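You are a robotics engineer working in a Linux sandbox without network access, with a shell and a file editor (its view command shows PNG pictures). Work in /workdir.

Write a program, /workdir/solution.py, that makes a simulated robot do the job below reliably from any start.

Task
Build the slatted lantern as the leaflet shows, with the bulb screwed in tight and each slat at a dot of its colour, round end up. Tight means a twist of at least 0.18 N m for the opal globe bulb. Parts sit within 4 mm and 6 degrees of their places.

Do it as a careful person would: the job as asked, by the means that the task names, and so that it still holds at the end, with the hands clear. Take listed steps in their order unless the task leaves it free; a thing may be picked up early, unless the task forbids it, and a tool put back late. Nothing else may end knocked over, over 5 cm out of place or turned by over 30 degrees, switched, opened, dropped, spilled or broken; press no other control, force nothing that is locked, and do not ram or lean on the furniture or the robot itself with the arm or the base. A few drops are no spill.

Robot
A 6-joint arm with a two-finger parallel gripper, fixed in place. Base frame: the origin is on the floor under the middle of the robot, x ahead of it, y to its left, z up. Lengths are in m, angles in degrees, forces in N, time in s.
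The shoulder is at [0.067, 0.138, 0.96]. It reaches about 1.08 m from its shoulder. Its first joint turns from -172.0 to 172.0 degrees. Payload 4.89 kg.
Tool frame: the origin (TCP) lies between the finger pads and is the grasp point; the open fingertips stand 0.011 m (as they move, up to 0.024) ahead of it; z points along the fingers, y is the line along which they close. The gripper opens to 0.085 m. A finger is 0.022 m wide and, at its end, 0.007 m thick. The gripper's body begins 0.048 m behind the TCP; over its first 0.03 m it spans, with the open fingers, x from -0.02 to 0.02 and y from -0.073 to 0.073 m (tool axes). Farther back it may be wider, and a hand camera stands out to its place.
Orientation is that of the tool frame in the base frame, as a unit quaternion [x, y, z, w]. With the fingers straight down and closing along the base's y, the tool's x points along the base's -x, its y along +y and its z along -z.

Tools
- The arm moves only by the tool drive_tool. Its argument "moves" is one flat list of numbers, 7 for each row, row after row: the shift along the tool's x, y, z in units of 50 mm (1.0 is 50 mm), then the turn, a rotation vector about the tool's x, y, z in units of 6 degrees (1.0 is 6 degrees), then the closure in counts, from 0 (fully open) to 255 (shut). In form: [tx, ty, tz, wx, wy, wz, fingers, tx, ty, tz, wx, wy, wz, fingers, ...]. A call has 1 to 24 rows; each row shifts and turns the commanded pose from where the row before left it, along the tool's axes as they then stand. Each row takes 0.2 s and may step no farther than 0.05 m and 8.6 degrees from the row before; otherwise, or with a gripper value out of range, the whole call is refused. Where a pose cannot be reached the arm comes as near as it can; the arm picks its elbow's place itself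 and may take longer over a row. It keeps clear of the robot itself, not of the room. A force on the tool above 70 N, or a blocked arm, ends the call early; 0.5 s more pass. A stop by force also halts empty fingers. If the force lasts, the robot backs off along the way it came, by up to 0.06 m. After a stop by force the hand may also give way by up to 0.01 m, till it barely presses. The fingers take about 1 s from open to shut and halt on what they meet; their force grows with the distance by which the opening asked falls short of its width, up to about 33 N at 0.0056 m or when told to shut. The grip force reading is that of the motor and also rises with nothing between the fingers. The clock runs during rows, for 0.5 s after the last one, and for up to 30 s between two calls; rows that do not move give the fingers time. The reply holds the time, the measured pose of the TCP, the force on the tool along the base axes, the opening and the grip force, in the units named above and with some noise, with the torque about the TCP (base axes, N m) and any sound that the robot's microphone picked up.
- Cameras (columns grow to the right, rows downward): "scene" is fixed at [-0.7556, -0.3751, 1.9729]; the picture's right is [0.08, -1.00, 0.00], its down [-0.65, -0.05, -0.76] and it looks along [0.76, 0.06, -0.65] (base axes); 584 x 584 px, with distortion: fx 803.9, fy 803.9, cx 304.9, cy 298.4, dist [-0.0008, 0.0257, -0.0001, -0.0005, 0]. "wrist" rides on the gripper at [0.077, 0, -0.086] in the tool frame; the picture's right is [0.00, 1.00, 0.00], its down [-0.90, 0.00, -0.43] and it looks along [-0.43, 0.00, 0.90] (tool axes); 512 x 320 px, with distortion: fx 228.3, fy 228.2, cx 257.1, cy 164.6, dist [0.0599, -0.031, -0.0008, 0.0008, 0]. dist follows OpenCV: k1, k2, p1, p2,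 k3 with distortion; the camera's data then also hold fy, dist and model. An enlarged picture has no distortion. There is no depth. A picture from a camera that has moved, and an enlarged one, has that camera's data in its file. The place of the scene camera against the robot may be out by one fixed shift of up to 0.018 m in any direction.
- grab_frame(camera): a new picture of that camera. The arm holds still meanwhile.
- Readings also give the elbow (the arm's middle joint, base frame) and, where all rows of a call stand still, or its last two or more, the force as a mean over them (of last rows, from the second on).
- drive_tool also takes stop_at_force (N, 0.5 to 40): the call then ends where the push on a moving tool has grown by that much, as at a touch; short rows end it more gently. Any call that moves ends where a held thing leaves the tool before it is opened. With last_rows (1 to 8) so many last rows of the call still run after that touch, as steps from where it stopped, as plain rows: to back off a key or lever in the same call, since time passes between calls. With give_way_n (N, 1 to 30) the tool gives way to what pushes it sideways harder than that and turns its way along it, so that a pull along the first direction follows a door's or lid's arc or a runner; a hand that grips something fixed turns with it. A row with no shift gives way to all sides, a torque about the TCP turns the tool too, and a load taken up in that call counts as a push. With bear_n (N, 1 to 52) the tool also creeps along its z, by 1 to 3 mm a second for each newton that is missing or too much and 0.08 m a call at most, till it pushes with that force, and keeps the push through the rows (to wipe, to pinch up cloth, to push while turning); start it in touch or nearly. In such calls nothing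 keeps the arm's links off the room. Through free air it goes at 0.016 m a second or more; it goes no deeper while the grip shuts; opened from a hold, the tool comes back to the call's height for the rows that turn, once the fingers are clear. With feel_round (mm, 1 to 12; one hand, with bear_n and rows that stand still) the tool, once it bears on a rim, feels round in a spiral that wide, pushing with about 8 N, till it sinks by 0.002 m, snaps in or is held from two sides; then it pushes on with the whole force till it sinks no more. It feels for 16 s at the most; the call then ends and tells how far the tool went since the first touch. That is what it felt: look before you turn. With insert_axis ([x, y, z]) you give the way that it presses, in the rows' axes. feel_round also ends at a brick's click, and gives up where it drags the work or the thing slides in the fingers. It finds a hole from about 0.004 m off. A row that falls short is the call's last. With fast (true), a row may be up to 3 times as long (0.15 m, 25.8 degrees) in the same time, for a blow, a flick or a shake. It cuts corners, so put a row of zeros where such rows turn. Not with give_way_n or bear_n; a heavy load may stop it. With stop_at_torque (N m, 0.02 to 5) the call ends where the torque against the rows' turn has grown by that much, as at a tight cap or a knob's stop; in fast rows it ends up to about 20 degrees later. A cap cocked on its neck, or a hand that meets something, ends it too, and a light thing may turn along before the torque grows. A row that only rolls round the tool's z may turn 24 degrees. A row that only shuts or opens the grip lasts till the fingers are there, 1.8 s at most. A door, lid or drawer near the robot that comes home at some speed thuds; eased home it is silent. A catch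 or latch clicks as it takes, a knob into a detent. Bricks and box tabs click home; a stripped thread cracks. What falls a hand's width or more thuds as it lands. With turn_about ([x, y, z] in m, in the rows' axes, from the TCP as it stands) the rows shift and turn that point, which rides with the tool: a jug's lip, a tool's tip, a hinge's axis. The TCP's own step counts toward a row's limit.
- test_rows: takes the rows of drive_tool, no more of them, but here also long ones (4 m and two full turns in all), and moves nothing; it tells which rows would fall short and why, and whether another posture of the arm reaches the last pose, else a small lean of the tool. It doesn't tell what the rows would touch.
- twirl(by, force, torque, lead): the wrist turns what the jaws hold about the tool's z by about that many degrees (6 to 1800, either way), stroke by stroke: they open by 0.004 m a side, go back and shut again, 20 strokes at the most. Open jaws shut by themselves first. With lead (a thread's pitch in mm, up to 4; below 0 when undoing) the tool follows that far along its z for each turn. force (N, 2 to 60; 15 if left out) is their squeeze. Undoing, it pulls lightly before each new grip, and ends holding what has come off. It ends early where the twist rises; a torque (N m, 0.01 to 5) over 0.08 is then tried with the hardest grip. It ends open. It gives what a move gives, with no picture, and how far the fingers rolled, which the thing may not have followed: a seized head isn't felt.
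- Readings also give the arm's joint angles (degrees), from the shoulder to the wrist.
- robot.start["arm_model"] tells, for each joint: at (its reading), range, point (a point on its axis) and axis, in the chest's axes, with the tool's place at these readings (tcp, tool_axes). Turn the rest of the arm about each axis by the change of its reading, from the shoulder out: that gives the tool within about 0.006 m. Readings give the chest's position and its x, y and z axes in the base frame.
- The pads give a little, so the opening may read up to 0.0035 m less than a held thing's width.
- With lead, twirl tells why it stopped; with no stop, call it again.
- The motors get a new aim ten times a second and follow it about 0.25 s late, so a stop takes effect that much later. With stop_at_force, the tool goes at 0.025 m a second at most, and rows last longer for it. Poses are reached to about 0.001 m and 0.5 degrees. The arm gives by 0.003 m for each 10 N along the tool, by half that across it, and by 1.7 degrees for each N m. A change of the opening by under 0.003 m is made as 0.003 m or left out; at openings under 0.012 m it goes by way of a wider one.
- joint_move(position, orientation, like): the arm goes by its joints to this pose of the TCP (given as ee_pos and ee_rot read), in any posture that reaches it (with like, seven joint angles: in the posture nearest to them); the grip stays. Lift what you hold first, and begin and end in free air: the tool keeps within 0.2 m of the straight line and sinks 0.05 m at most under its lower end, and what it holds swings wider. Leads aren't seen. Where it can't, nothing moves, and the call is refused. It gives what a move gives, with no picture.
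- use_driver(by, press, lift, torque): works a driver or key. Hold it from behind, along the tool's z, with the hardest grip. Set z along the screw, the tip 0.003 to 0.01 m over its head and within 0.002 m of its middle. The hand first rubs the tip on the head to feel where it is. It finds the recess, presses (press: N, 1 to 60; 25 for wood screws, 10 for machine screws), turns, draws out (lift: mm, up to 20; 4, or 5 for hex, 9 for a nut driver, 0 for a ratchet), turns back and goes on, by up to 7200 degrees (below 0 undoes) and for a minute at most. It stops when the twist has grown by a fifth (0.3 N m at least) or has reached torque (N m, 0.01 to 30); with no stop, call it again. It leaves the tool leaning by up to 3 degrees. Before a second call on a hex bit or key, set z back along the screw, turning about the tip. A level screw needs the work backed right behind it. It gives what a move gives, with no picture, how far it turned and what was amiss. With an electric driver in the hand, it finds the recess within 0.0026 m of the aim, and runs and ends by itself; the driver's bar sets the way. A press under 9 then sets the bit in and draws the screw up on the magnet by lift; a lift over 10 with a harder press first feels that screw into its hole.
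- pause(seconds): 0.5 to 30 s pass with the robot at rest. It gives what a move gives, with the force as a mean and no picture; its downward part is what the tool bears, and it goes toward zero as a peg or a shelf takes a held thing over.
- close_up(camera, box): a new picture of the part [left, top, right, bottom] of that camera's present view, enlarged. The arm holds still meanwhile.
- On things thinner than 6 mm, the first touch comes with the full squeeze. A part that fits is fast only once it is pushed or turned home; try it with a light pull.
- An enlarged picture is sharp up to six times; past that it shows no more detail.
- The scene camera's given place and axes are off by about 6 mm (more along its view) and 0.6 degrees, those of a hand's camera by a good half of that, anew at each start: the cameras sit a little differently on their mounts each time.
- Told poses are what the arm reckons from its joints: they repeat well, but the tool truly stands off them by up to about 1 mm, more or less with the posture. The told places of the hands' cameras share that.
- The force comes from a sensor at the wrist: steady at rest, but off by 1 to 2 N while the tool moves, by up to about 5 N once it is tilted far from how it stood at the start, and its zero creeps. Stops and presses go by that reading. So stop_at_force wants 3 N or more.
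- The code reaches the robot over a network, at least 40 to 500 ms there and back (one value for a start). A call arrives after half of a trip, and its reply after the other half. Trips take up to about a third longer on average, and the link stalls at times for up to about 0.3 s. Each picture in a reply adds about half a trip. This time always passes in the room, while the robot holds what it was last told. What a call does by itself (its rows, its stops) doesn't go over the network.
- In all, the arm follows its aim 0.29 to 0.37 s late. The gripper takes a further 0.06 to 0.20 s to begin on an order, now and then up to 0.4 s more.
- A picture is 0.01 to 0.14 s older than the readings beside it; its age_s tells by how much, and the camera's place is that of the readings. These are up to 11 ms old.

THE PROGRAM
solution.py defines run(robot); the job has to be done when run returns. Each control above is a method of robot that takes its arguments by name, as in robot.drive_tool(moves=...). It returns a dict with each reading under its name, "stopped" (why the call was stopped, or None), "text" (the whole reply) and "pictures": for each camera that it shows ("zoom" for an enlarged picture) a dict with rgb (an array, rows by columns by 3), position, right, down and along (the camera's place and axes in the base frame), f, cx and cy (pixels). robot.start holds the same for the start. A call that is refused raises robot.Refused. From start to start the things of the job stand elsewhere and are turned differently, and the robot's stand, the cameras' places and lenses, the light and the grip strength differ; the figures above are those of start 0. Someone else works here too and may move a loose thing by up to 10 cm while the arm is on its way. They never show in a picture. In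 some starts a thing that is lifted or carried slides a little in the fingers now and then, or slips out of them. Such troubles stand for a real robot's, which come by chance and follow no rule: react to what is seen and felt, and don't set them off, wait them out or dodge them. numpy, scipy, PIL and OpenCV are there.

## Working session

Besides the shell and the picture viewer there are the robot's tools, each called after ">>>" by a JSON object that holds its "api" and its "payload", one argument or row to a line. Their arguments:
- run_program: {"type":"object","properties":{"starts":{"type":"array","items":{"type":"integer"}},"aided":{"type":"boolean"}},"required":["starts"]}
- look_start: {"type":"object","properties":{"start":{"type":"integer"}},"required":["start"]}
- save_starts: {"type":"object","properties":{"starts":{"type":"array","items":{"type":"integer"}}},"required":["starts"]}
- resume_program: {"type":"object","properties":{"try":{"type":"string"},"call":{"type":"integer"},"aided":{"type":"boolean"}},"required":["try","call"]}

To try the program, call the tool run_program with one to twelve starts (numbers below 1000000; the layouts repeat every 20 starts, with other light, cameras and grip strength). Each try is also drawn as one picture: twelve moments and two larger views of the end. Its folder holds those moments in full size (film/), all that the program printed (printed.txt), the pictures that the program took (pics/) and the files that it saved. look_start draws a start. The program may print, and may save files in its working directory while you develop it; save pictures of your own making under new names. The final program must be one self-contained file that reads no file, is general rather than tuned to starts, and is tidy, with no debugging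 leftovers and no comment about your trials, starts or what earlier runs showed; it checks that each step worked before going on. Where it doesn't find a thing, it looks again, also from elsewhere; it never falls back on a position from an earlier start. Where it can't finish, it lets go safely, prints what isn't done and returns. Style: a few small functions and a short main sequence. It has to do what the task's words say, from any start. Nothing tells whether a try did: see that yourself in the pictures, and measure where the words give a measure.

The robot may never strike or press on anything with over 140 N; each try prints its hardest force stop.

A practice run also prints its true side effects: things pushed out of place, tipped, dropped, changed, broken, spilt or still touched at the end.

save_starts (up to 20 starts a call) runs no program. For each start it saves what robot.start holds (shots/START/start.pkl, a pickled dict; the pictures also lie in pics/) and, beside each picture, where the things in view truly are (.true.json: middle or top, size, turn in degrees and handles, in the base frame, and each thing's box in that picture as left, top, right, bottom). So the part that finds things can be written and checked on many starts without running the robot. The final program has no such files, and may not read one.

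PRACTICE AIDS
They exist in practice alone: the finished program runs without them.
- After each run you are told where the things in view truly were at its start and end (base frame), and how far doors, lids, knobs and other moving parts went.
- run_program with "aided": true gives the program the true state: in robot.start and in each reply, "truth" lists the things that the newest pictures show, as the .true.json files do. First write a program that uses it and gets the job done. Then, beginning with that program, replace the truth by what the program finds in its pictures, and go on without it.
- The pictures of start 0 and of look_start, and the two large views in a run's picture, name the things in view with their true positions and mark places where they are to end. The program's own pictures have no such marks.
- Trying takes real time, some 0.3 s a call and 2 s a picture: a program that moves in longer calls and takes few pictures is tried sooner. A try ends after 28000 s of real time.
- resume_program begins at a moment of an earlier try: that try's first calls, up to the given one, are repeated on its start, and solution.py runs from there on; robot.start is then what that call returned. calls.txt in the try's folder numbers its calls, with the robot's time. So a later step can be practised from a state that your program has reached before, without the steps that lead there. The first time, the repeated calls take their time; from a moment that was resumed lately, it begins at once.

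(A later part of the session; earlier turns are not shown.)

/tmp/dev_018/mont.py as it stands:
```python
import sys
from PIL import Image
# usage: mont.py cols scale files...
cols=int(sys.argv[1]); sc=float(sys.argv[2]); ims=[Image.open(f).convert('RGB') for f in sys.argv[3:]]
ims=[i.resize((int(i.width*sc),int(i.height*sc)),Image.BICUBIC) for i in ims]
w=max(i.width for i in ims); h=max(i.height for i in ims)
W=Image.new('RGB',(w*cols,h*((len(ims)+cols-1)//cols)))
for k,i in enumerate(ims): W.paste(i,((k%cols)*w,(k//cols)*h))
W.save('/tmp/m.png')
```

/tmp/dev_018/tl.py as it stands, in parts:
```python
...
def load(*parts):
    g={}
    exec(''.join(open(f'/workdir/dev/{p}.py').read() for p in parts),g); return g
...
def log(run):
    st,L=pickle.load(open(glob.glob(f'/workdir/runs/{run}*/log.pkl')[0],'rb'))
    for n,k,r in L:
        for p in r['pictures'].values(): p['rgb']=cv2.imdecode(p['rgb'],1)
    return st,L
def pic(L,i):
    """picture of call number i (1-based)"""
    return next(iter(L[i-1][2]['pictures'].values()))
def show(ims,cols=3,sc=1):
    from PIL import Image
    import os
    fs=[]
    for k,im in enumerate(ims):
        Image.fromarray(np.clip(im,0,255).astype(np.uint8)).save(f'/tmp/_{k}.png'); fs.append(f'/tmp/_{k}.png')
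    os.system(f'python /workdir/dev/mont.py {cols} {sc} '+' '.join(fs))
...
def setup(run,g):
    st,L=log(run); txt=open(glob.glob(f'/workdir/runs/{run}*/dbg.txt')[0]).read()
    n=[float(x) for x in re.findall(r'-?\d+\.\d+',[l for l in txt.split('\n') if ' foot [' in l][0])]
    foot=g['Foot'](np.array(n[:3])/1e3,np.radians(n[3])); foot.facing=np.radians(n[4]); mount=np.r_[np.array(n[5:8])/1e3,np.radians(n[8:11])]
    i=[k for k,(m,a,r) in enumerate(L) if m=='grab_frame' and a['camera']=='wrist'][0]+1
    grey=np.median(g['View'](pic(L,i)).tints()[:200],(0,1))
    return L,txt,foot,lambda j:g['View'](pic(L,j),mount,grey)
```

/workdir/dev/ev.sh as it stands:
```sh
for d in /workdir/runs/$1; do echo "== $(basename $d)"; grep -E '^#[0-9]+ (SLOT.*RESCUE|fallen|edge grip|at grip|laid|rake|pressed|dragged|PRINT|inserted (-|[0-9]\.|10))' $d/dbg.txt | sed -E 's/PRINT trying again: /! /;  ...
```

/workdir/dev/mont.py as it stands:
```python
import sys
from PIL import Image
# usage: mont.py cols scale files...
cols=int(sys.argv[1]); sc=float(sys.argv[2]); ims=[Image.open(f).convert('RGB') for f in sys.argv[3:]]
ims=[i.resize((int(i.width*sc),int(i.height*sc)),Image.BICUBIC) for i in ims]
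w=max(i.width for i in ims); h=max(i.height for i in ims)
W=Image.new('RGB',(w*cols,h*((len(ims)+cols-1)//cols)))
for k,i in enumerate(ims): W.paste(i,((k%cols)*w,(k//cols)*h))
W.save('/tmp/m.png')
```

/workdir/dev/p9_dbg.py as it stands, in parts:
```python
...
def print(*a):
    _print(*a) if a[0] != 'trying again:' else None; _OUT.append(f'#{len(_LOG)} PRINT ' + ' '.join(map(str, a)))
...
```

>>> {"api": "run_program", "payload": {
  "starts": [36,38,39,40,41,42,43,44,45,46,47,48]
}}

```text
start 36: the program ran to its end; ended at 798 s after 425 calls; force stops 0; side effects: none; picture: runs/038_start36/film.png
truly, at the start (base frame, m): diffuser tube middle [0.236, -0.491, 0.809], turned -135.0 degrees; red slat middle [0.652, -0.224, 0.834], turned -45.0 degrees; plain slat middle [0.352, -0.411, 0.834], turned -45.0 degrees; blue slat middle [0.622, -0.254, 0.834], turned -45.0 degrees; red slat middle [0.381, -0.381, 0.834], turned -45.0 degrees; plain slat middle [0.322, -0.44, 0.834], turned -45.0 degrees; blue slat middle [0.681, -0.194, 0.834], turned -45.0 degrees; red slat middle [0.565, -0.197, 0.834], turned -45.0 degrees; plain slat middle [0.379, -0.497, 0.834], turned -45.0 degrees; blue slat middle [0.438, -0.437, 0.834], turned -45.0 degrees; red slat middle [0.408, -0.467, 0.834], turned -45.0 degrees; plain slat middle [0.595, -0.167, 0.834], turned -45.0 degrees; blue slat middle [0.625, -0.138, 0.834], turned -45.0 degrees; lantern lid middle [0.344, -0.588, 0.782], turned -135.0 degrees; opal globe bulb middle [0.713, -0.099, 0.791], turned -135.0 degrees; lantern foot middle [0.519, -0.335, 0.791], turned -135.0 degrees
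truly, at the end (base frame, m): diffuser tube middle [0.519, -0.334, 0.835], turned -135.0 degrees; plain slat middle [0.478, -0.325, 0.84], turned -102.0 degrees; blue slat middle [0.559, -0.323, 0.84], turned -73.0 degrees; red slat middle [0.489, -0.306, 0.84], turned -134.0 degrees; blue slat middle [0.479, -0.347, 0.84], turned -73.0 degrees; red slat middle [0.548, -0.305, 0.84], turned -44.0 degrees; plain slat middle [0.509, -0.376, 0.84], turned -14.0 degrees; blue slat middle [0.507, -0.295, 0.84], turned 16.0 degrees; red slat middle [0.49, -0.366, 0.84], turned -43.0 degrees; plain slat middle [0.529, -0.294, 0.84], turned -14.0 degrees; lantern lid middle [0.519, -0.335, 0.924], turned -135.0 degrees; lantern foot middle [0.519, -0.335, 0.791], turned -134.0 degrees; grey craft board middle [0.512, -0.328, 0.76], turned -135.0 degrees

start 38: the program ran to its end; ended at 381 s after 207 calls; force stops 0; side effects: sl tube on the floor; picture: runs/038_start38/film.png
truly, at the start (base frame, m): diffuser tube middle [0.378, -0.42, 0.809], turned -135.0 degrees; red slat middle [0.793, -0.153, 0.834], turned -45.0 degrees; plain slat middle [0.493, -0.34, 0.834], turned -45.0 degrees; blue slat middle [0.763, -0.183, 0.834], turned -45.0 degrees; red slat middle [0.523, -0.31, 0.834], turned -45.0 degrees; plain slat middle [0.463, -0.37, 0.834], turned -45.0 degrees; blue slat middle [0.823, -0.123, 0.834], turned -45.0 degrees; red slat middle [0.707, -0.126, 0.834], turned -45.0 degrees; plain slat middle [0.52, -0.426, 0.834], turned -45.0 degrees; blue slat middle [0.579, -0.367, 0.834], turned -45.0 degrees; red slat middle [0.55, -0.396, 0.834], turned -45.0 degrees; plain slat middle [0.736, -0.097, 0.834], turned -45.0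 degrees; blue slat middle [0.766, -0.067, 0.834], turned -45.0 degrees; lantern lid middle [0.485, -0.518, 0.782], turned -135.0 degrees; opal globe bulb middle [0.855, -0.028, 0.791], turned -135.0 degrees
truly, at the end (base frame, m): diffuser tube middle [0.306, -0.303, 0.029], turned -132.0 degrees; red slat middle [0.793, -0.153, 0.834], turned -45.0 degrees; plain slat middle [0.493, -0.34, 0.834], turned -45.0 degrees; blue slat middle [0.763, -0.183, 0.834], turned -45.0 degrees; red slat middle [0.523, -0.31, 0.834], turned -45.0 degrees; plain slat middle [0.463, -0.37, 0.834], turned -45.0 degrees; blue slat middle [0.822, -0.124, 0.834], turned -45.0 degrees; red slat middle [0.706, -0.127, 0.834], turned -45.0 degrees; plain slat middle [0.52, -0.426, 0.834], turned -45.0 degrees; blue slat middle [0.579, -0.367, 0.834], turned -45.0 degrees; red slat middle [0.549, -0.397, 0.834], turned -45.0 degrees; plain slat middle [0.736, -0.097, 0.834], turned -45.0 degrees; blue slat middle [0.766, -0.067, 0.834], turned -45.0 degrees; lantern lid middle [0.485, -0.518, 0.782], turned -135.0 degrees; opal globe bulb middle [0.661, -0.264, 0.835], turned 49.0 degrees; lantern foot middle [0.66, -0.264, 0.791], turned -133.0 degrees
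not done: tube, slats, lid (the tube is not in its place)

start 39: the program ran to its end; ended at 843 s after 429 calls; force stops 0; side effects: none; picture: runs/038_start39/film.png
truly, at the start (base frame, m): diffuser tube middle [0.236, -0.491, 0.809], turned -135.0 degrees; red slat middle [0.652, -0.224, 0.834], turned -45.0 degrees; plain slat middle [0.352, -0.411, 0.834], turned -45.0 degrees; blue slat middle [0.622, -0.254, 0.834], turned -45.0 degrees; red slat middle [0.381, -0.381, 0.834], turned -45.0 degrees; plain slat middle [0.322, -0.44, 0.834], turned -45.0 degrees; blue slat middle [0.681, -0.194, 0.834], turned -45.0 degrees; red slat middle [0.565, -0.197, 0.834], turned -45.0 degrees; plain slat middle [0.379, -0.497, 0.834], turned -45.0 degrees; blue slat middle [0.438, -0.437, 0.834], turned -45.0 degrees; red slat middle [0.408, -0.467, 0.834], turned -45.0 degrees; plain slat middle [0.595, -0.167, 0.834], turned -45.0 degrees; blue slat middle [0.625, -0.138, 0.834], turned -45.0 degrees; lantern lid middle [0.344, -0.588, 0.782], turned -135.0 degrees; opal globe bulb middle [0.713, -0.099, 0.791], turned -135.0 degrees
truly, at the end (base frame, m): diffuser tube middle [0.519, -0.335, 0.835], turned -136.0 degrees; red slat middle [0.549, -0.364, 0.84], turned -134.0 degrees; plain slat middle [0.478, -0.325, 0.84], turned -104.0 degrees; red slat middle [0.488, -0.305, 0.84], turned -134.0 degrees; red slat middle [0.548, -0.304, 0.84], turned -44.0 degrees; plain slat middle [0.509, -0.377, 0.84], turned -14.0 degrees; blue slat middle [0.507, -0.295, 0.84], turned 16.0 degrees; red slat middle [0.49, -0.365, 0.84], turned -44.0 degrees; plain slat middle [0.529, -0.294, 0.84], turned -12.0 degrees; blue slat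 middle [0.479, -0.346, 0.84], turned -75.0 degrees; lantern lid middle [0.519, -0.336, 0.924], turned -135.0 degrees; lantern foot middle [0.519, -0.335, 0.791], turned -134.0 degrees; grey craft board middle [0.512, -0.328, 0.76], turned -135.0 degrees

start 40: the program ran to its end; ended at 828 s after 482 calls; force stops 0; side effects: none; picture: runs/038_start40/film.png
truly, at the start (base frame, m): diffuser tube middle [0.236, -0.491, 0.809], turned -135.0 degrees; red slat middle [0.652, -0.224, 0.834], turned -45.0 degrees; plain slat middle [0.352, -0.411, 0.834], turned -45.0 degrees; blue slat middle [0.622, -0.254, 0.834], turned -45.0 degrees; red slat middle [0.381, -0.381, 0.834], turned -45.0 degrees; plain slat middle [0.322, -0.44, 0.834], turned -45.0 degrees; blue slat middle [0.681, -0.194, 0.834], turned -45.0 degrees; red slat middle [0.565, -0.197, 0.834], turned -45.0 degrees; plain slat middle [0.379, -0.497, 0.834], turned -45.0 degrees; blue slat middle [0.438, -0.437, 0.834], turned -45.0 degrees; red slat middle [0.408, -0.467, 0.834], turned -45.0 degrees; plain slat middle [0.595, -0.167, 0.834], turned -45.0 degrees; blue slat middle [0.625, -0.138, 0.834], turned -45.0 degrees; lantern lid middle [0.344, -0.588, 0.782], turned -135.0 degrees; opal globe bulb middle [0.713, -0.099, 0.791], turned -135.0 degrees; lantern foot middle [0.519, -0.335, 0.791], turned -135.0 degrees
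truly, at the end (base frame, m): diffuser tube middle [0.519, -0.334, 0.835], turned -135.0 degrees; plain slat middle [0.478, -0.325, 0.84], turned -104.0 degrees; blue slat middle [0.559, -0.323, 0.84], turned -74.0 degrees; red slat middle [0.488, -0.306, 0.84], turned -134.0 degrees; plain slat middle [0.56, -0.345, 0.84], turned -104.0 degrees; blue slat middle [0.531, -0.375, 0.84], turned 16.0 degrees; red slat middle [0.548, -0.305, 0.84], turned -44.0 degrees; plain slat middle [0.509, -0.376, 0.84], turned -14.0 degrees; blue slat middle [0.507, -0.295, 0.84], turned 16.0 degrees; red slat middle [0.49, -0.365, 0.84], turned -44.0 degrees; plain slat middle [0.529, -0.294, 0.84], turned -14.0 degrees; blue slat middle [0.478, -0.347, 0.84], turned -74.0 degrees; lantern lid middle [0.519, -0.334, 0.924], turned -134.0 degrees; lantern foot middle [0.519, -0.335, 0.791], turned -134.0 degrees; grey craft board middle [0.512, -0.328, 0.76], turned -135.0 degrees

start 41: the program ran to its end; ended at 744 s after 427 calls; force stops 0; side effects: none; picture: runs/038_start41/film.png
truly, at the start (base frame, m): diffuser tube middle [0.307, -0.562, 0.809], turned -135.0 degrees; red slat middle [0.722, -0.295, 0.834], turned -45.0 degrees; plain slat middle [0.422, -0.481, 0.834], turned -45.0 degrees; blue slat middle [0.692, -0.324, 0.834], turned -45.0 degrees; red slat middle [0.452, -0.452, 0.834], turned -45.0 degrees; plain slat middle [0.393, -0.511, 0.834], turned -45.0 degrees; blue slat middle [0.752, -0.265, 0.834], turned -45.0 degrees; red slat middle [0.636, -0.268, 0.834], turned -45.0 degrees; plain slat middle [0.449, -0.568, 0.834], turned -45.0 degrees; blue slat middle [0.509, -0.508, 0.834], turned -45.0 degrees; red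 slat middle [0.479, -0.538, 0.834], turned -45.0 degrees; plain slat middle [0.666, -0.238, 0.834], turned -45.0 degrees; blue slat middle [0.695, -0.208, 0.834], turned -45.0 degrees; lantern lid middle [0.414, -0.659, 0.782], turned -135.0 degrees; opal globe bulb middle [0.784, -0.17, 0.791], turned -135.0 degrees
truly, at the end (base frame, m): diffuser tube middle [0.589, -0.406, 0.835], turned -135.0 degrees; plain slat middle [0.549, -0.396, 0.84], turned -104.0 degrees; red slat middle [0.559, -0.377, 0.84], turned -134.0 degrees; blue slat middle [0.601, -0.446, 0.84], turned 15.0 degrees; plain slat middle [0.58, -0.447, 0.84], turned -14.0 degrees; blue slat middle [0.578, -0.366, 0.84], turned 17.0 degrees; red slat middle [0.56, -0.436, 0.84], turned -43.0 degrees; plain slat middle [0.599, -0.365, 0.84], turned -14.0 degrees; blue slat middle [0.549, -0.418, 0.84], turned -73.0 degrees; lantern lid middle [0.59, -0.407, 0.924], turned -135.0 degrees; lantern foot middle [0.59, -0.406, 0.791], turned -134.0 degrees; grey craft board middle [0.583, -0.399, 0.76], turned -135.0 degrees

start 42: the program ran to its end; ended at 746 s after 436 calls; force stops 0; side effects: none; picture: runs/038_start42/film.png
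truly, at the start (base frame, m): diffuser tube middle [0.272, -0.455, 0.809], turned -135.0 degrees; red slat middle [0.687, -0.188, 0.834], turned -45.0 degrees; plain slat middle [0.387, -0.375, 0.834], turned -45.0 degrees; blue slat middle [0.657, -0.218, 0.834], turned -45.0 degrees; red slat middle [0.417, -0.345, 0.834], turned -45.0 degrees; plain slat middle [0.357, -0.405, 0.834], turned -45.0 degrees; blue slat middle [0.717, -0.159, 0.834], turned -45.0 degrees; red slat middle [0.601, -0.162, 0.834], turned -45.0 degrees; plain slat middle [0.414, -0.461, 0.834], turned -45.0 degrees; blue slat middle [0.473, -0.402, 0.834], turned -45.0 degrees; red slat middle [0.444, -0.432, 0.834], turned -45.0 degrees; plain slat middle [0.63, -0.132, 0.834], turned -45.0 degrees; blue slat middle [0.66, -0.102, 0.834], turned -45.0 degrees; lantern lid middle [0.379, -0.553, 0.782], turned -135.0 degrees; opal globe bulb middle [0.748, -0.063, 0.791], turned -135.0 degrees
truly, at the end (base frame, m): diffuser tube middle [0.554, -0.299, 0.835], turned -135.0 degrees; plain slat middle [0.513, -0.29, 0.84], turned -103.0 degrees; blue slat middle [0.595, -0.288, 0.84], turned -74.0 degrees; red slat middle [0.524, -0.271, 0.84], turned -134.0 degrees; plain slat middle [0.595, -0.31, 0.84], turned -103.0 degrees; blue slat middle [0.514, -0.312, 0.84], turned -73.0 degrees; red slat middle [0.583, -0.269, 0.84], turned -44.0 degrees; plain slat middle [0.544, -0.341, 0.84], turned -13.0 degrees; blue slat middle [0.542, -0.259, 0.84], turned 16.0 degrees; red slat middle [0.525, -0.33, 0.84], turned -44.0 degrees; plain slat middle [0.564, -0.259, 0.84], turned -13.0 degrees; blue slat middle [0.566, -0.34, 0.84], turned 17.0 degrees; lantern lid middle [0.555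, -0.3, 0.924], turned -135.0 degrees; lantern foot middle [0.554, -0.3, 0.791], turned -134.0 degrees; grey craft board middle [0.547, -0.293, 0.76], turned -135.0 degrees

start 43: the program ran to its end; ended at 845 s after 429 calls; force stops 0; side effects: none; picture: runs/038_start43/film.png
truly, at the start (base frame, m): diffuser tube middle [0.378, -0.42, 0.809], turned -135.0 degrees; red slat middle [0.793, -0.153, 0.834], turned -45.0 degrees; plain slat middle [0.493, -0.34, 0.834], turned -45.0 degrees; blue slat middle [0.763, -0.183, 0.834], turned -45.0 degrees; red slat middle [0.523, -0.31, 0.834], turned -45.0 degrees; plain slat middle [0.463, -0.37, 0.834], turned -45.0 degrees; blue slat middle [0.823, -0.124, 0.834], turned -45.0 degrees; red slat middle [0.707, -0.126, 0.834], turned -45.0 degrees; plain slat middle [0.52, -0.426, 0.834], turned -45.0 degrees; blue slat middle [0.579, -0.367, 0.834], turned -45.0 degrees; red slat middle [0.55, -0.397, 0.834], turned -45.0 degrees; plain slat middle [0.736, -0.097, 0.834], turned -45.0 degrees; blue slat middle [0.766, -0.067, 0.834], turned -45.0 degrees; lantern lid middle [0.485, -0.518, 0.782], turned -135.0 degrees; opal globe bulb middle [0.855, -0.028, 0.791], turned -135.0 degrees; lantern foot middle [0.66, -0.265, 0.791], turned -135.0 degrees
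truly, at the end (base frame, m): diffuser tube middle [0.661, -0.264, 0.835], turned -135.0 degrees; plain slat middle [0.62, -0.254, 0.84], turned -104.0 degrees; red slat middle [0.63, -0.235, 0.84], turned -133.0 degrees; blue slat middle [0.62, -0.276, 0.84], turned -74.0 degrees; plain slat middle [0.65, -0.305, 0.84], turned -12.0 degrees; blue slat middle [0.648, -0.224, 0.84], turned 16.0 degrees; red slat middle [0.631, -0.295, 0.84], turned -44.0 degrees; plain slat middle [0.67, -0.224, 0.84], turned -14.0 degrees; blue slat middle [0.672, -0.305, 0.84], turned 15.0 degrees; lantern lid middle [0.66, -0.264, 0.924], turned -135.0 degrees; lantern foot middle [0.66, -0.265, 0.791], turned -134.0 degrees; grey craft board middle [0.653, -0.258, 0.76], turned -135.0 degrees

start 44: the program ran to its end; ended at 753 s after 429 calls; force stops 0; side effects: none; picture: runs/038_start44/film.png
truly, at the start (base frame, m): diffuser tube middle [0.201, -0.526, 0.809], turned -135.0 degrees; red slat middle [0.616, -0.259, 0.834], turned -45.0 degrees; plain slat middle [0.316, -0.446, 0.834], turned -45.0 degrees; blue slat middle [0.586, -0.289, 0.834], turned -45.0 degrees; red slat middle [0.346, -0.416, 0.834], turned -45.0 degrees; plain slat middle [0.287, -0.476, 0.834], turned -45.0 degrees; blue slat middle [0.646, -0.23, 0.834], turned -45.0 degrees; red slat middle [0.53, -0.232, 0.834], turned -45.0 degrees; plain slat middle [0.343, -0.532, 0.834], turned -45.0 degrees; blue slat middle [0.403, -0.473, 0.834], turned -45.0 degrees; red slat middle [0.373, -0.502, 0.834], turned -45.0 degrees; plain slat middle [0.56, -0.203, 0.834], turned -45.0 degrees; blue slat middle [0.589, -0.173, 0.834], turned -45.0 degrees; lantern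 lid middle [0.308, -0.624, 0.782], turned -135.0 degrees; opal globe bulb middle [0.678, -0.134, 0.791], turned -135.0 degrees; lantern foot middle [0.484, -0.371, 0.791], turned -135.0 degrees
truly, at the end (base frame, m): diffuser tube middle [0.483, -0.37, 0.835], turned -135.0 degrees; plain slat middle [0.441, -0.36, 0.84], turned -103.0 degrees; blue slat middle [0.524, -0.359, 0.84], turned -74.0 degrees; red slat middle [0.453, -0.342, 0.84], turned -132.0 degrees; plain slat middle [0.525, -0.38, 0.84], turned -103.0 degrees; blue slat middle [0.496, -0.411, 0.84], turned 17.0 degrees; red slat middle [0.513, -0.34, 0.84], turned -44.0 degrees; plain slat middle [0.474, -0.411, 0.84], turned -14.0 degrees; blue slat middle [0.472, -0.33, 0.84], turned 16.0 degrees; red slat middle [0.454, -0.402, 0.84], turned -44.0 degrees; plain slat middle [0.493, -0.33, 0.84], turned -13.0 degrees; blue slat middle [0.443, -0.383, 0.84], turned -74.0 degrees; lantern lid middle [0.484, -0.37, 0.924], turned -135.0 degrees; lantern foot middle [0.484, -0.371, 0.791], turned -134.0 degrees; grey craft board middle [0.477, -0.363, 0.76], turned -135.0 degrees

start 45: the program ran to its end; ended at 794 s after 448 calls; force stops 0; side effects: none; picture: runs/038_start45/film.png
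truly, at the start (base frame, m): diffuser tube middle [0.342, -0.597, 0.809], turned -135.0 degrees; red slat middle [0.758, -0.33, 0.834], turned -45.0 degrees; plain slat middle [0.458, -0.517, 0.834], turned -45.0 degrees; blue slat middle [0.728, -0.36, 0.834], turned -45.0 degrees; red slat middle [0.487, -0.487, 0.834], turned -45.0 degrees; plain slat middle [0.428, -0.546, 0.834], turned -45.0 degrees; blue slat middle [0.787, -0.3, 0.834], turned -45.0 degrees; red slat middle [0.671, -0.303, 0.834], turned -45.0 degrees; plain slat middle [0.485, -0.603, 0.834], turned -45.0 degrees; blue slat middle [0.544, -0.544, 0.834], turned -45.0 degrees; red slat middle [0.514, -0.573, 0.834], turned -45.0 degrees; plain slat middle [0.701, -0.273, 0.834], turned -45.0 degrees; blue slat middle [0.731, -0.244, 0.834], turned -45.0 degrees; lantern lid middle [0.45, -0.694, 0.782], turned -135.0 degrees; opal globe bulb middle [0.819, -0.205, 0.791], turned -135.0 degrees; lantern foot middle [0.625, -0.441, 0.791], turned -135.0 degrees
truly, at the end (base frame, m): diffuser tube middle [0.625, -0.441, 0.835], turned -135.0 degrees; plain slat middle [0.584, -0.431, 0.84], turned -103.0 degrees; red slat middle [0.594, -0.413, 0.84], turned -134.0 degrees; blue slat middle [0.585, -0.453, 0.84], turned -73.0 degrees; plain slat middle [0.615, -0.482, 0.84], turned -13.0 degrees; blue slat middle [0.613, -0.401, 0.84], turned 16.0 degrees; red slat middle [0.596, -0.472, 0.84], turned -44.0 degrees; plain slat middle [0.635, -0.401, 0.84], turned -14.0 degrees; blue slat middle [0.637, -0.482, 0.84], turned 16.0 degrees; lantern lid middle [0.626, -0.44, 0.924], turned -135.0 degrees; lantern foot middle [0.625, -0.441, 0.791], turned -134.0 degrees; grey craft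 board middle [0.618, -0.434, 0.76], turned -135.0 degrees

start 46: the program ran to its end; ended at 739 s after 422 calls; force stops 0; side effects: none; picture: runs/038_start46/film.png
truly, at the start (base frame, m): diffuser tube middle [0.342, -0.455, 0.809], turned -135.0 degrees; red slat middle [0.758, -0.189, 0.834], turned -45.0 degrees; plain slat middle [0.458, -0.375, 0.834], turned -45.0 degrees; blue slat middle [0.728, -0.218, 0.834], turned -45.0 degrees; red slat middle [0.487, -0.346, 0.834], turned -45.0 degrees; plain slat middle [0.428, -0.405, 0.834], turned -45.0 degrees; blue slat middle [0.787, -0.159, 0.834], turned -45.0 degrees; red slat middle [0.671, -0.162, 0.834], turned -45.0 degrees; plain slat middle [0.485, -0.462, 0.834], turned -45.0 degrees; blue slat middle [0.544, -0.402, 0.834], turned -45.0 degrees; red slat middle [0.514, -0.432, 0.834], turned -45.0 degrees; plain slat middle [0.701, -0.132, 0.834], turned -45.0 degrees; blue slat middle [0.731, -0.102, 0.834], turned -45.0 degrees; lantern lid middle [0.45, -0.553, 0.782], turned -135.0 degrees; opal globe bulb middle [0.819, -0.063, 0.791], turned -135.0 degrees; lantern foot middle [0.625, -0.3, 0.791], turned -135.0 degrees
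truly, at the end (base frame, m): diffuser tube middle [0.625, -0.3, 0.835], turned -135.0 degrees; plain slat middle [0.584, -0.29, 0.84], turned -105.0 degrees; blue slat middle [0.665, -0.288, 0.84], turned -75.0 degrees; red slat middle [0.594, -0.271, 0.84], turned -134.0 degrees; plain slat middle [0.666, -0.31, 0.84], turned -103.0 degrees; red slat middle [0.654, -0.27, 0.84], turned -44.0 degrees; plain slat middle [0.615, -0.341, 0.84], turned -14.0 degrees; blue slat middle [0.613, -0.26, 0.84], turned 16.0 degrees; red slat middle [0.596, -0.33, 0.84], turned -44.0 degrees; plain slat middle [0.635, -0.259, 0.84], turned -14.0 degrees; blue slat middle [0.585, -0.312, 0.84], turned -74.0 degrees; lantern lid middle [0.624, -0.302, 0.924], turned -135.0 degrees; lantern foot middle [0.625, -0.3, 0.791], turned -134.0 degrees; grey craft board middle [0.618, -0.293, 0.76], turned -135.0 degrees

start 47: the program ran to its end; ended at 737 s after 419 calls; force stops 0; side effects: none; picture: runs/038_start47/film.png
truly, at the start (base frame, m): diffuser tube middle [0.272, -0.455, 0.809], turned -135.0 degrees; red slat middle [0.687, -0.188, 0.834], turned -45.0 degrees; plain slat middle [0.387, -0.375, 0.834], turned -45.0 degrees; blue slat middle [0.657, -0.218, 0.834], turned -45.0 degrees; red slat middle [0.417, -0.345, 0.834], turned -45.0 degrees; plain slat middle [0.357, -0.405, 0.834], turned -45.0 degrees; blue slat middle [0.717, -0.159, 0.834], turned -45.0 degrees; red slat middle [0.601, -0.162, 0.834], turned -45.0 degrees; plain slat middle [0.414, -0.461, 0.834], turned -45.0 degrees; blue slat middle [0.473, -0.402, 0.834], turned -45.0 degrees; red slat middle [0.444, -0.432, 0.834], turned -45.0 degrees; plain slat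 middle [0.63, -0.132, 0.834], turned -45.0 degrees; blue slat middle [0.66, -0.102, 0.834], turned -45.0 degrees; lantern lid middle [0.379, -0.553, 0.782], turned -135.0 degrees; opal globe bulb middle [0.748, -0.063, 0.791], turned -135.0 degrees; lantern foot middle [0.554, -0.3, 0.791], turned -135.0 degrees
truly, at the end (base frame, m): diffuser tube middle [0.554, -0.299, 0.835], turned -135.0 degrees; plain slat middle [0.514, -0.29, 0.84], turned -104.0 degrees; blue slat middle [0.595, -0.288, 0.84], turned -74.0 degrees; red slat middle [0.524, -0.271, 0.84], turned -133.0 degrees; plain slat middle [0.595, -0.31, 0.84], turned -103.0 degrees; blue slat middle [0.566, -0.34, 0.84], turned 17.0 degrees; red slat middle [0.583, -0.269, 0.84], turned -44.0 degrees; plain slat middle [0.545, -0.341, 0.84], turned -14.0 degrees; blue slat middle [0.542, -0.258, 0.84], turned 16.0 degrees; red slat middle [0.524, -0.332, 0.84], turned -44.0 degrees; plain slat middle [0.564, -0.259, 0.84], turned -14.0 degrees; blue slat middle [0.514, -0.312, 0.84], turned -74.0 degrees; lantern lid middle [0.555, -0.299, 0.924], turned -135.0 degrees; lantern foot middle [0.554, -0.3, 0.791], turned -134.0 degrees; grey craft board middle [0.547, -0.293, 0.76], turned -135.0 degrees

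start 48: the program ran to its end; ended at 726 s after 411 calls; force stops 0; side effects: none; picture: runs/038_start48/film.png
truly, at the start (base frame, m): diffuser tube middle [0.378, -0.491, 0.809], turned -135.0 degrees; red slat middle [0.793, -0.224, 0.834], turned -45.0 degrees; plain slat middle [0.493, -0.411, 0.834], turned -45.0 degrees; blue slat middle [0.763, -0.254, 0.834], turned -45.0 degrees; red slat middle [0.523, -0.381, 0.834], turned -45.0 degrees; plain slat middle [0.463, -0.44, 0.834], turned -45.0 degrees; blue slat middle [0.823, -0.194, 0.834], turned -45.0 degrees; red slat middle [0.707, -0.197, 0.834], turned -45.0 degrees; plain slat middle [0.52, -0.497, 0.834], turned -45.0 degrees; blue slat middle [0.579, -0.437, 0.834], turned -45.0 degrees; red slat middle [0.55, -0.467, 0.834], turned -45.0 degrees; plain slat middle [0.736, -0.167, 0.834], turned -45.0 degrees; blue slat middle [0.766, -0.138, 0.834], turned -45.0 degrees; lantern lid middle [0.485, -0.588, 0.782], turned -135.0 degrees; opal globe bulb middle [0.855, -0.099, 0.791], turned -135.0 degrees
truly, at the end (base frame, m): diffuser tube middle [0.66, -0.335, 0.835], turned -135.0 degrees; red slat middle [0.691, -0.364, 0.84], turned -133.0 degrees; plain slat middle [0.62, -0.325, 0.84], turned -104.0 degrees; blue slat middle [0.701, -0.323, 0.84], turned -73.0 degrees; red slat middle [0.63, -0.306, 0.84], turned -134.0 degrees; plain slat middle [0.701, -0.345, 0.84], turned -105.0 degrees; red slat middle [0.689, -0.305, 0.84], turned -44.0 degrees; plain slat middle [0.65, -0.376, 0.84], turned -13.0 degrees; blue slat middle [0.648, -0.295, 0.84], turned 16.0 degrees; red slat middle [0.631, -0.366, 0.84], turned -43.0 degrees; plain slat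 middle [0.67, -0.294, 0.84], turned -13.0 degrees; blue slat middle [0.62, -0.347, 0.84], turned -73.0 degrees; lantern lid middle [0.659, -0.335, 0.924], turned -135.0 degrees; lantern foot middle [0.66, -0.335, 0.791], turned -134.0 degrees; grey craft board middle [0.653, -0.328, 0.76], turned -135.0 degrees
```

```bash
cd /workdir; sh dev/ev.sh '038*' 150 30; cat runs/038*/printed.txt | sort | uniq -c
```

```text
== 038_start36
== 038_start38
#82 ! (stopped in row 7; the commanded pose is now the measured one)
#111 ! the tube is not to be seen
#140 ! the tube is not to be seen
#169 ! the tube is not to be seen
#198 ! the tube is not to be seen
#203 PRINT not done: tube, slats, lid (the tube is not in its place)
== 038_start39
#146 inserted 3.8 [-0.1 -0.5 -0.1]
== 038_start40
#329 ! (stopped in row 6; the commanded pose is now the measured one)
#438 ! (stopped in row 6; the commanded pose is now the measured one)
== 038_start41
== 038_start42
== 038_start43
#150 inserted 5.2 [-1.0 -0.6 -0.3]
== 038_start44
#352 inserted 2.9 [0.4 -0.9 0.1]
== 038_start45
#146 inserted 7.3 [0.7 -0.4 1.4]
#205 inserted 9.6 [-0.1 -0.4 7.4]
#302 inserted 8.1 [0.1 -0.6 1.5]
== 038_start46
== 038_start47
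== 038_start48
      1 not done: tube, slats, lid (the tube is not in its place)
```

```bash
cd /workdir; sed -n 1,40p runs/038_start38/dbg.txt | cut -c1-170; cat > /tmp/b.py <<'E'
from tl import *
st,L=log('038_start38')
for i in range(76,88):
    n,k,r=L[i-1]
    print(i,n,len(k.get('moves',[]))//7,r.get('time_s'),r.get('ee_pos'),r.get('gripper_width'),r.get('grip_force'),r.get('contact_force'),r.get('stopped'))
print(L[81][2]['text']); print(np.array(L[81][1]['moves']).reshape(-1,7))
E
/tmp/py /tmp/b.py
```

```text
#18 foot [659.59 -263.81 786.05] 15.00 -45.00 [-4.25 0.89 -2.96] [-0.60 -0.08 -0.24]
#30 stock {'red': 4, 'plain': 4, 'blue': 4} 12
#30 located bulb 0.73
#34 round bulb 0.94 [853.69 -27.84 805.05] 18.01 0.10
#37 round bulb 0.85 [854.65 -26.08 805.05] 18.22 0.10
#37 round mean [854.17 -26.96 805.05] rise 2.12
#40 gripped | w 33.6 p [854.60 -27.30 810.60]
#41 carry bulb
#43 hover | w 33.6 p [660.10 -263.80 898.00]
#44 STOP stopped in row 20: the force on the tool changed b
#44 set [0.61 -0.09 4.35] [-0.80 0.40 0.50] | w 33.6 p [660.20 -263.90 858.40]
#46 settled | w 42.4 p [660.30 -263.90 856.70]
#47 STOP the twist at the wrist rose to the torque asked fo
#47 twirl 523.00 the twist at the wrist rose to the torque asked for | w 49.1 p [660.80 -264.60 854.30]
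#53 round bulb 0.95 [659.27 -264.48 849.05] 17.82 0.11
#56 round bulb 0.97 [660.02 -263.27 849.05] 17.99 0.17
#56 round mean [659.64 -263.88 849.05] rise 1.53
#58 foot [659.79 -263.68 786.23] 16.53
#70 stock {'red': 4, 'plain': 4, 'blue': 4} 13
#70 located tube 0.86
#74 round tube 0.79 [376.36 -420.21 858.23] 26.27 0.04
#77 round tube 0.89 [377.35 -419.02 858.23] 26.23 0.03
#77 round mean [376.85 -419.62 858.23] rise 1.69
#80 gripped | w 56.5 p [377.30 -420.00 838.40]
#81 carry tube
#82 STOP stopped in row 7: the held thing left the tool; th
#82 heard thud
#82 PRINT trying again: the hand did not arrive (stopped in row 7: the held thing left the tool; the commanded pose is now the measured one)
#82 LOST | w 51.7 p [388.50 -317.10 868.40]
#87 round tube 0.27 [668.32 -254.55 884.23] 24.87 1.74
#99 stock {'red': 4, 'plain': 4, 'blue': 4} 13
#111 located tube 0.33
#111 PRINT trying again: the tube is not to be seen
#111 LOST | w 85.3 p [910.30 -95.60 1056.60]
#116 round tube 0.27 [670.98 -250.36 884.23] 26.97 1.61
#128 stock {'red': 4, 'plain': 4, 'blue': 4} 13
#140 located tube 0.33
#140 PRINT trying again: the tube is not to be seen
#140 LOST | w 85.3 p [477.30 -533.50 1057.70]
#145 round tube 0.27 [665.98 -253.27 884.23] 24.61 1.60
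76 drive_tool 2 189.1 [0.3768, -0.4196, 0.9383] 0.0853 0.0 [-0.1, 0.2, -0.3] None
77 close_up 0 None None None None None None
78 drive_tool 14 192.7 [0.3768, -0.4193, 0.9381] 0.0813 0.1 [-0.3, 0.2, -0.1] None
79 drive_tool 22 197.8 [0.3773, -0.42, 0.8384] 0.0813 0.1 [0.0, 0.3, 0.2] None
80 drive_tool 1 199.9 [0.3773, -0.42, 0.8384] 0.0565 13.1 [-0.1, 0.3, 0.3] None
81 drive_tool 4 201.4 [0.3771, -0.4195, 0.8683] 0.0565 12.9 [-0.2, 0.0, -0.8] None
82 drive_tool 16 203.2 [0.3885, -0.3171, 0.8684] 0.0517 0.1 [-0.2, 0.1, -0.1] stopped in row 7: the held thing left the tool; the commanded pose is now the measured one
83 drive_tool 1 204.3 [0.3887, -0.317, 0.8682] 0.0636 0.0 [-0.1, -0.4, -0.2] None
84 drive_tool 7 206.4 [0.3885, -0.3161, 0.9976] 0.0636 0.0 [0.1, 0.2, -0.7] None
85 drive_tool 9 208.9 [0.6597, -0.2631, 0.9972] 0.0636 0.0 [-0.4, -0.1, -0.1] None
86 drive_tool 15 212.6 [0.66, -0.2634, 0.9643] 0.0636 0.0 [0.1, 0.4, 0.2] None
87 close_up 0 None None None None None None
time_s: 203.2
ee_pos: [0.3885, -0.3171, 0.8684]
ee_rot: [0.381, 0.925, -0.002, -0.003]
contact_force: [-0.2, 0.1, -0.1]
moment: [0.0, -0.04, -0.01]
gripper_width: 0.0517
grip_force: 0.1
joint angles: [-60.8, 7.3, 0.0, 126.4, 133.7, 90.5, -16.0]
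elbow: [0.093, -0.044, 1.3822]
joints allow a turn about the tool's z of: [190.0, -160.0]
chest position: [-0.0, -0.0001, 0.9602]
chest axes: [[1.0, -0.0001, 0.0], [0.0001, 1.0, 0.0], [0.0, 0.0, 1.0]]
heard: thud
stopped in row 7: the held thing left the tool; the commanded pose is now the measured one
[[ 0.34  0.16 -0.   -0.   -0.    0.   99.9 ]
 [ 0.34  0.16 -0.    0.    0.    0.   99.9 ]
 [ 0.34  0.16 -0.    0.    0.    0.   99.9 ]
 [ 0.34  0.16 -0.    0.    0.    0.   99.9 ]
 [-0.04  0.46  0.    0.    0.    0.   99.9 ]
 [-0.04  0.46  0.    0.    0.    0.   99.9 ]
 [-0.04  0.46  0.    0.    0.    0.   99.9 ]
 [-0.04  0.46  0.    0.    0.    0.   99.9 ]
 [-0.04  0.46  0.    0.    0.    0.   99.9 ]
 [-0.04  0.46  0.    0.    0.    0.   99.9 ]
 [-0.04  0.46  0.    0.    0.    0.   99.9 ]
 [-0.04  0.46  0.    0.    0.    0.   99.9 ]
 [-0.04  0.46  0.    0.    0.    0.   99.9 ]
 [-0.04  0.46  0.    0.    0.    0.   99.9 ]
 [-0.04  0.46  0.    0.    0.    0.   99.9 ]
 [-0.04  0.46  0.    0.    0.    0.   99.9 ]]
```

View /workdir/runs/038_start38/film.png

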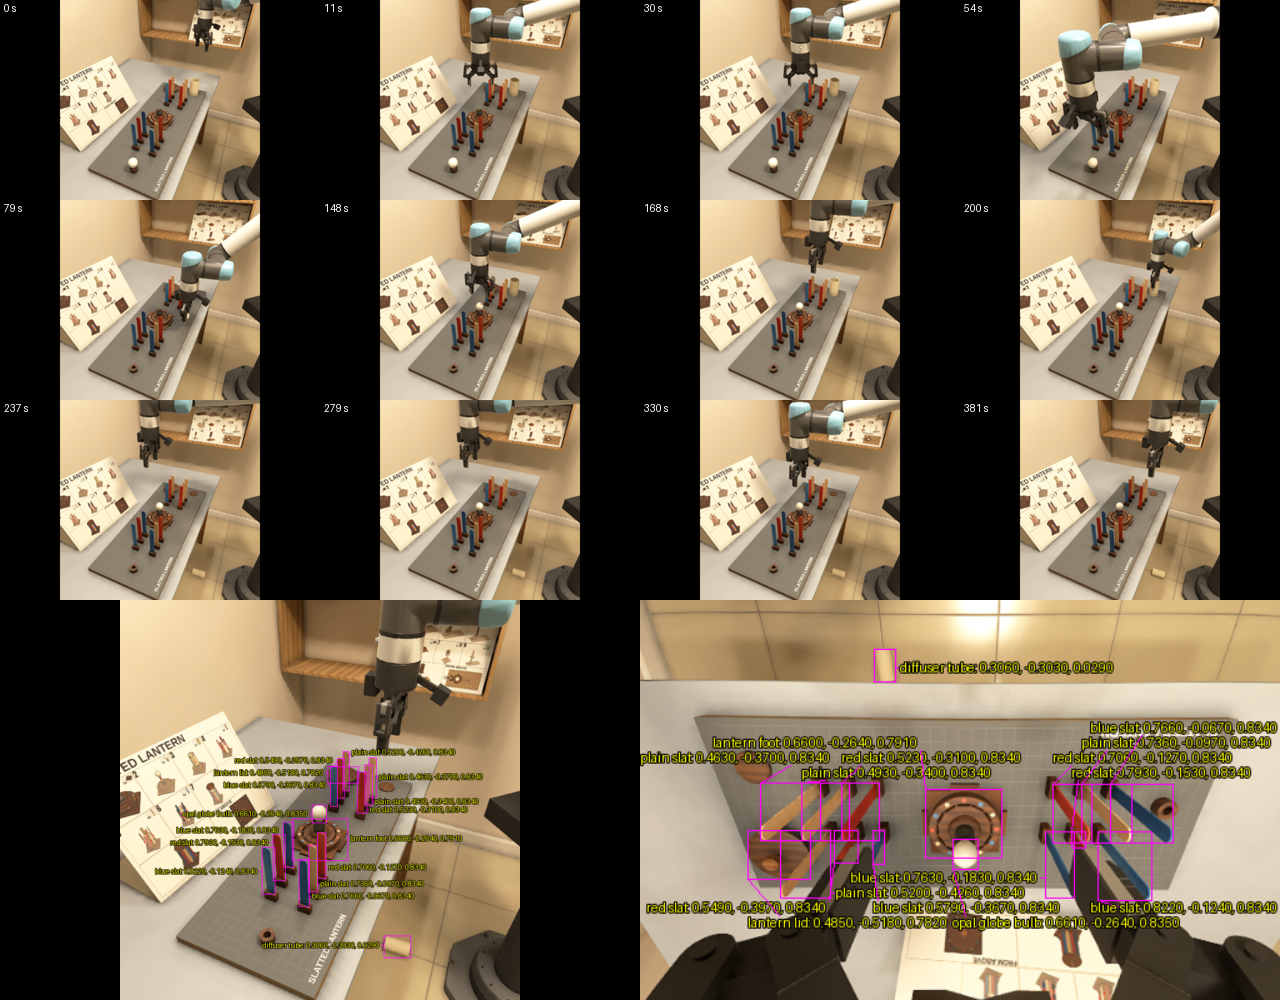

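```bash
cd /workdir; for f in runs/0[2-3]*/dbg.txt; do grep -B1 -E 'STOP stopped in row [0-9]+: the held' $f | grep -v TEST | tr '\n' ' ' | sed "s|^|$(basename $(dirname $f)) |; s/--/\n   /g" | sed -E 's/\| w[^#]*//g; s/: the held thing left the tool; th//g; s/STOP stopped in//g' | cut -c1-150; echo; done | grep -v '^$' | grep '#'; grep -h -E '^#[0-9]+ stock' runs/03[678]*/dbg.txt | sed -E 's/^#[0-9]+ //' | sort | uniq -c | sort -rn | head -20
```

```text
021_start0 #318 carry #319  row 5 
023_start6 #19  row 12: the force on the tool changed b #22  row 5 
    #28  row 13: the force on the tool changed b #31  row 5 
    #37  row 12: the force on the tool changed b #40  row 5 
025_start6 #2  row 13: the force on the tool changed b #5  row 6 
    #11  row 13: the force on the tool changed b #14  row 7 
026_start5 #521 taken #523  row 5 
029_start17 #1691 carry #1692  row 4 
029_start18 #3058 taken #3060  row 5 
    #3305 taken #3307  row 4 
031_start17 #285 taken #289  row 18: the held thing left the tool; t 
033_start7 #129 carry #130  row 11: the held thing left the tool; t 
036_start21 #81 carry tube #82  row 6 
    #290 carry #291  row 8 
036_start27 #81 carry tube #83  row 4 
    #429 carry lid #430  row 8 
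037_start23 #113 gripped #114  row 7 
037_start26 #229 carry #230  row 6 
037_start29 #254 gripped #255  row 7 
038_start38 #81 carry tube #82  row 7 
038_start40 #328 gripped #329  row 6 
    #437 carry lid #438  row 6 
     97 stock {'red': 4, 'plain': 4, 'blue': 4} 12
     43 stock {'red': 0, 'plain': 0, 'blue': 0} 12
      5 stock {'red': 4, 'plain': 4, 'blue': 4} 13
      5 stock {'red': 0, 'plain': 1, 'blue': 4} 12
      3 stock {'red': 0, 'plain': 0, 'blue': 2} 12
      2 stock {'red': 0, 'plain': 3, 'blue': 4} 12
      2 stock {'red': 0, 'plain': 2, 'blue': 4} 12
      2 stock {'red': 0, 'plain': 0, 'blue': 3} 12
      1 stock {'red': 0, 'plain': 0, 'blue': 4} 12
      1 stock {'red': 0, 'plain': 0, 'blue': 1} 12
```

```bash
cd /workdir; cat > /tmp/b.py <<'E'
from tl import *
g=load('p1_view','p2_hand','p3_find','p3b_fallen'); g['dbg']=lambda *a,**k:None
L,txt,foot,V_=setup('038_start38',g)
for last in (30,70):
    idx=[i for i in range(last-12,last+1) if L[i-1][0]=='grab_frame'][-6:]
    views=[V_(i) for i in idx]
    print(idx)
    for c,t in g['spot_slats'](views,foot):
        d=t-foot.centre; print(c,round(d@U*1e3),round(d@V*1e3),end='; ')
    print()
show([pic(L,idx[-1])['rgb'],pic(L,idx[0])['rgb'],pic(L,[i for i in range(88,99) if L[i-1][0]=='grab_frame'][-1])['rgb'],pic(L,[i for i in range(88,99) if L[i-1][0]=='grab_frame'][0])['rgb']],2,1)
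E
/tmp/py /tmp/b.py
```

```text
[20, 22, 24, 26, 28, 30]
blue 17 215; blue 17 130; blue 16 -129; red -61 -129; red -62 130; plain 10 -214; plain -61 -214; red 13 -171; blue -61 214; plain -61 -171; red 17 173; plain -83 -298; plain -71 173; 
[60, 62, 64, 66, 68, 70]
blue 17 -130; blue 17 130; blue 17 215; red -62 -130; blue -61 214; red -62 130; plain 13 -214; plain -61 -214; red 14 -173; red 16 171; plain -65 -173; plain -69 171; plain -82 -297; 
```

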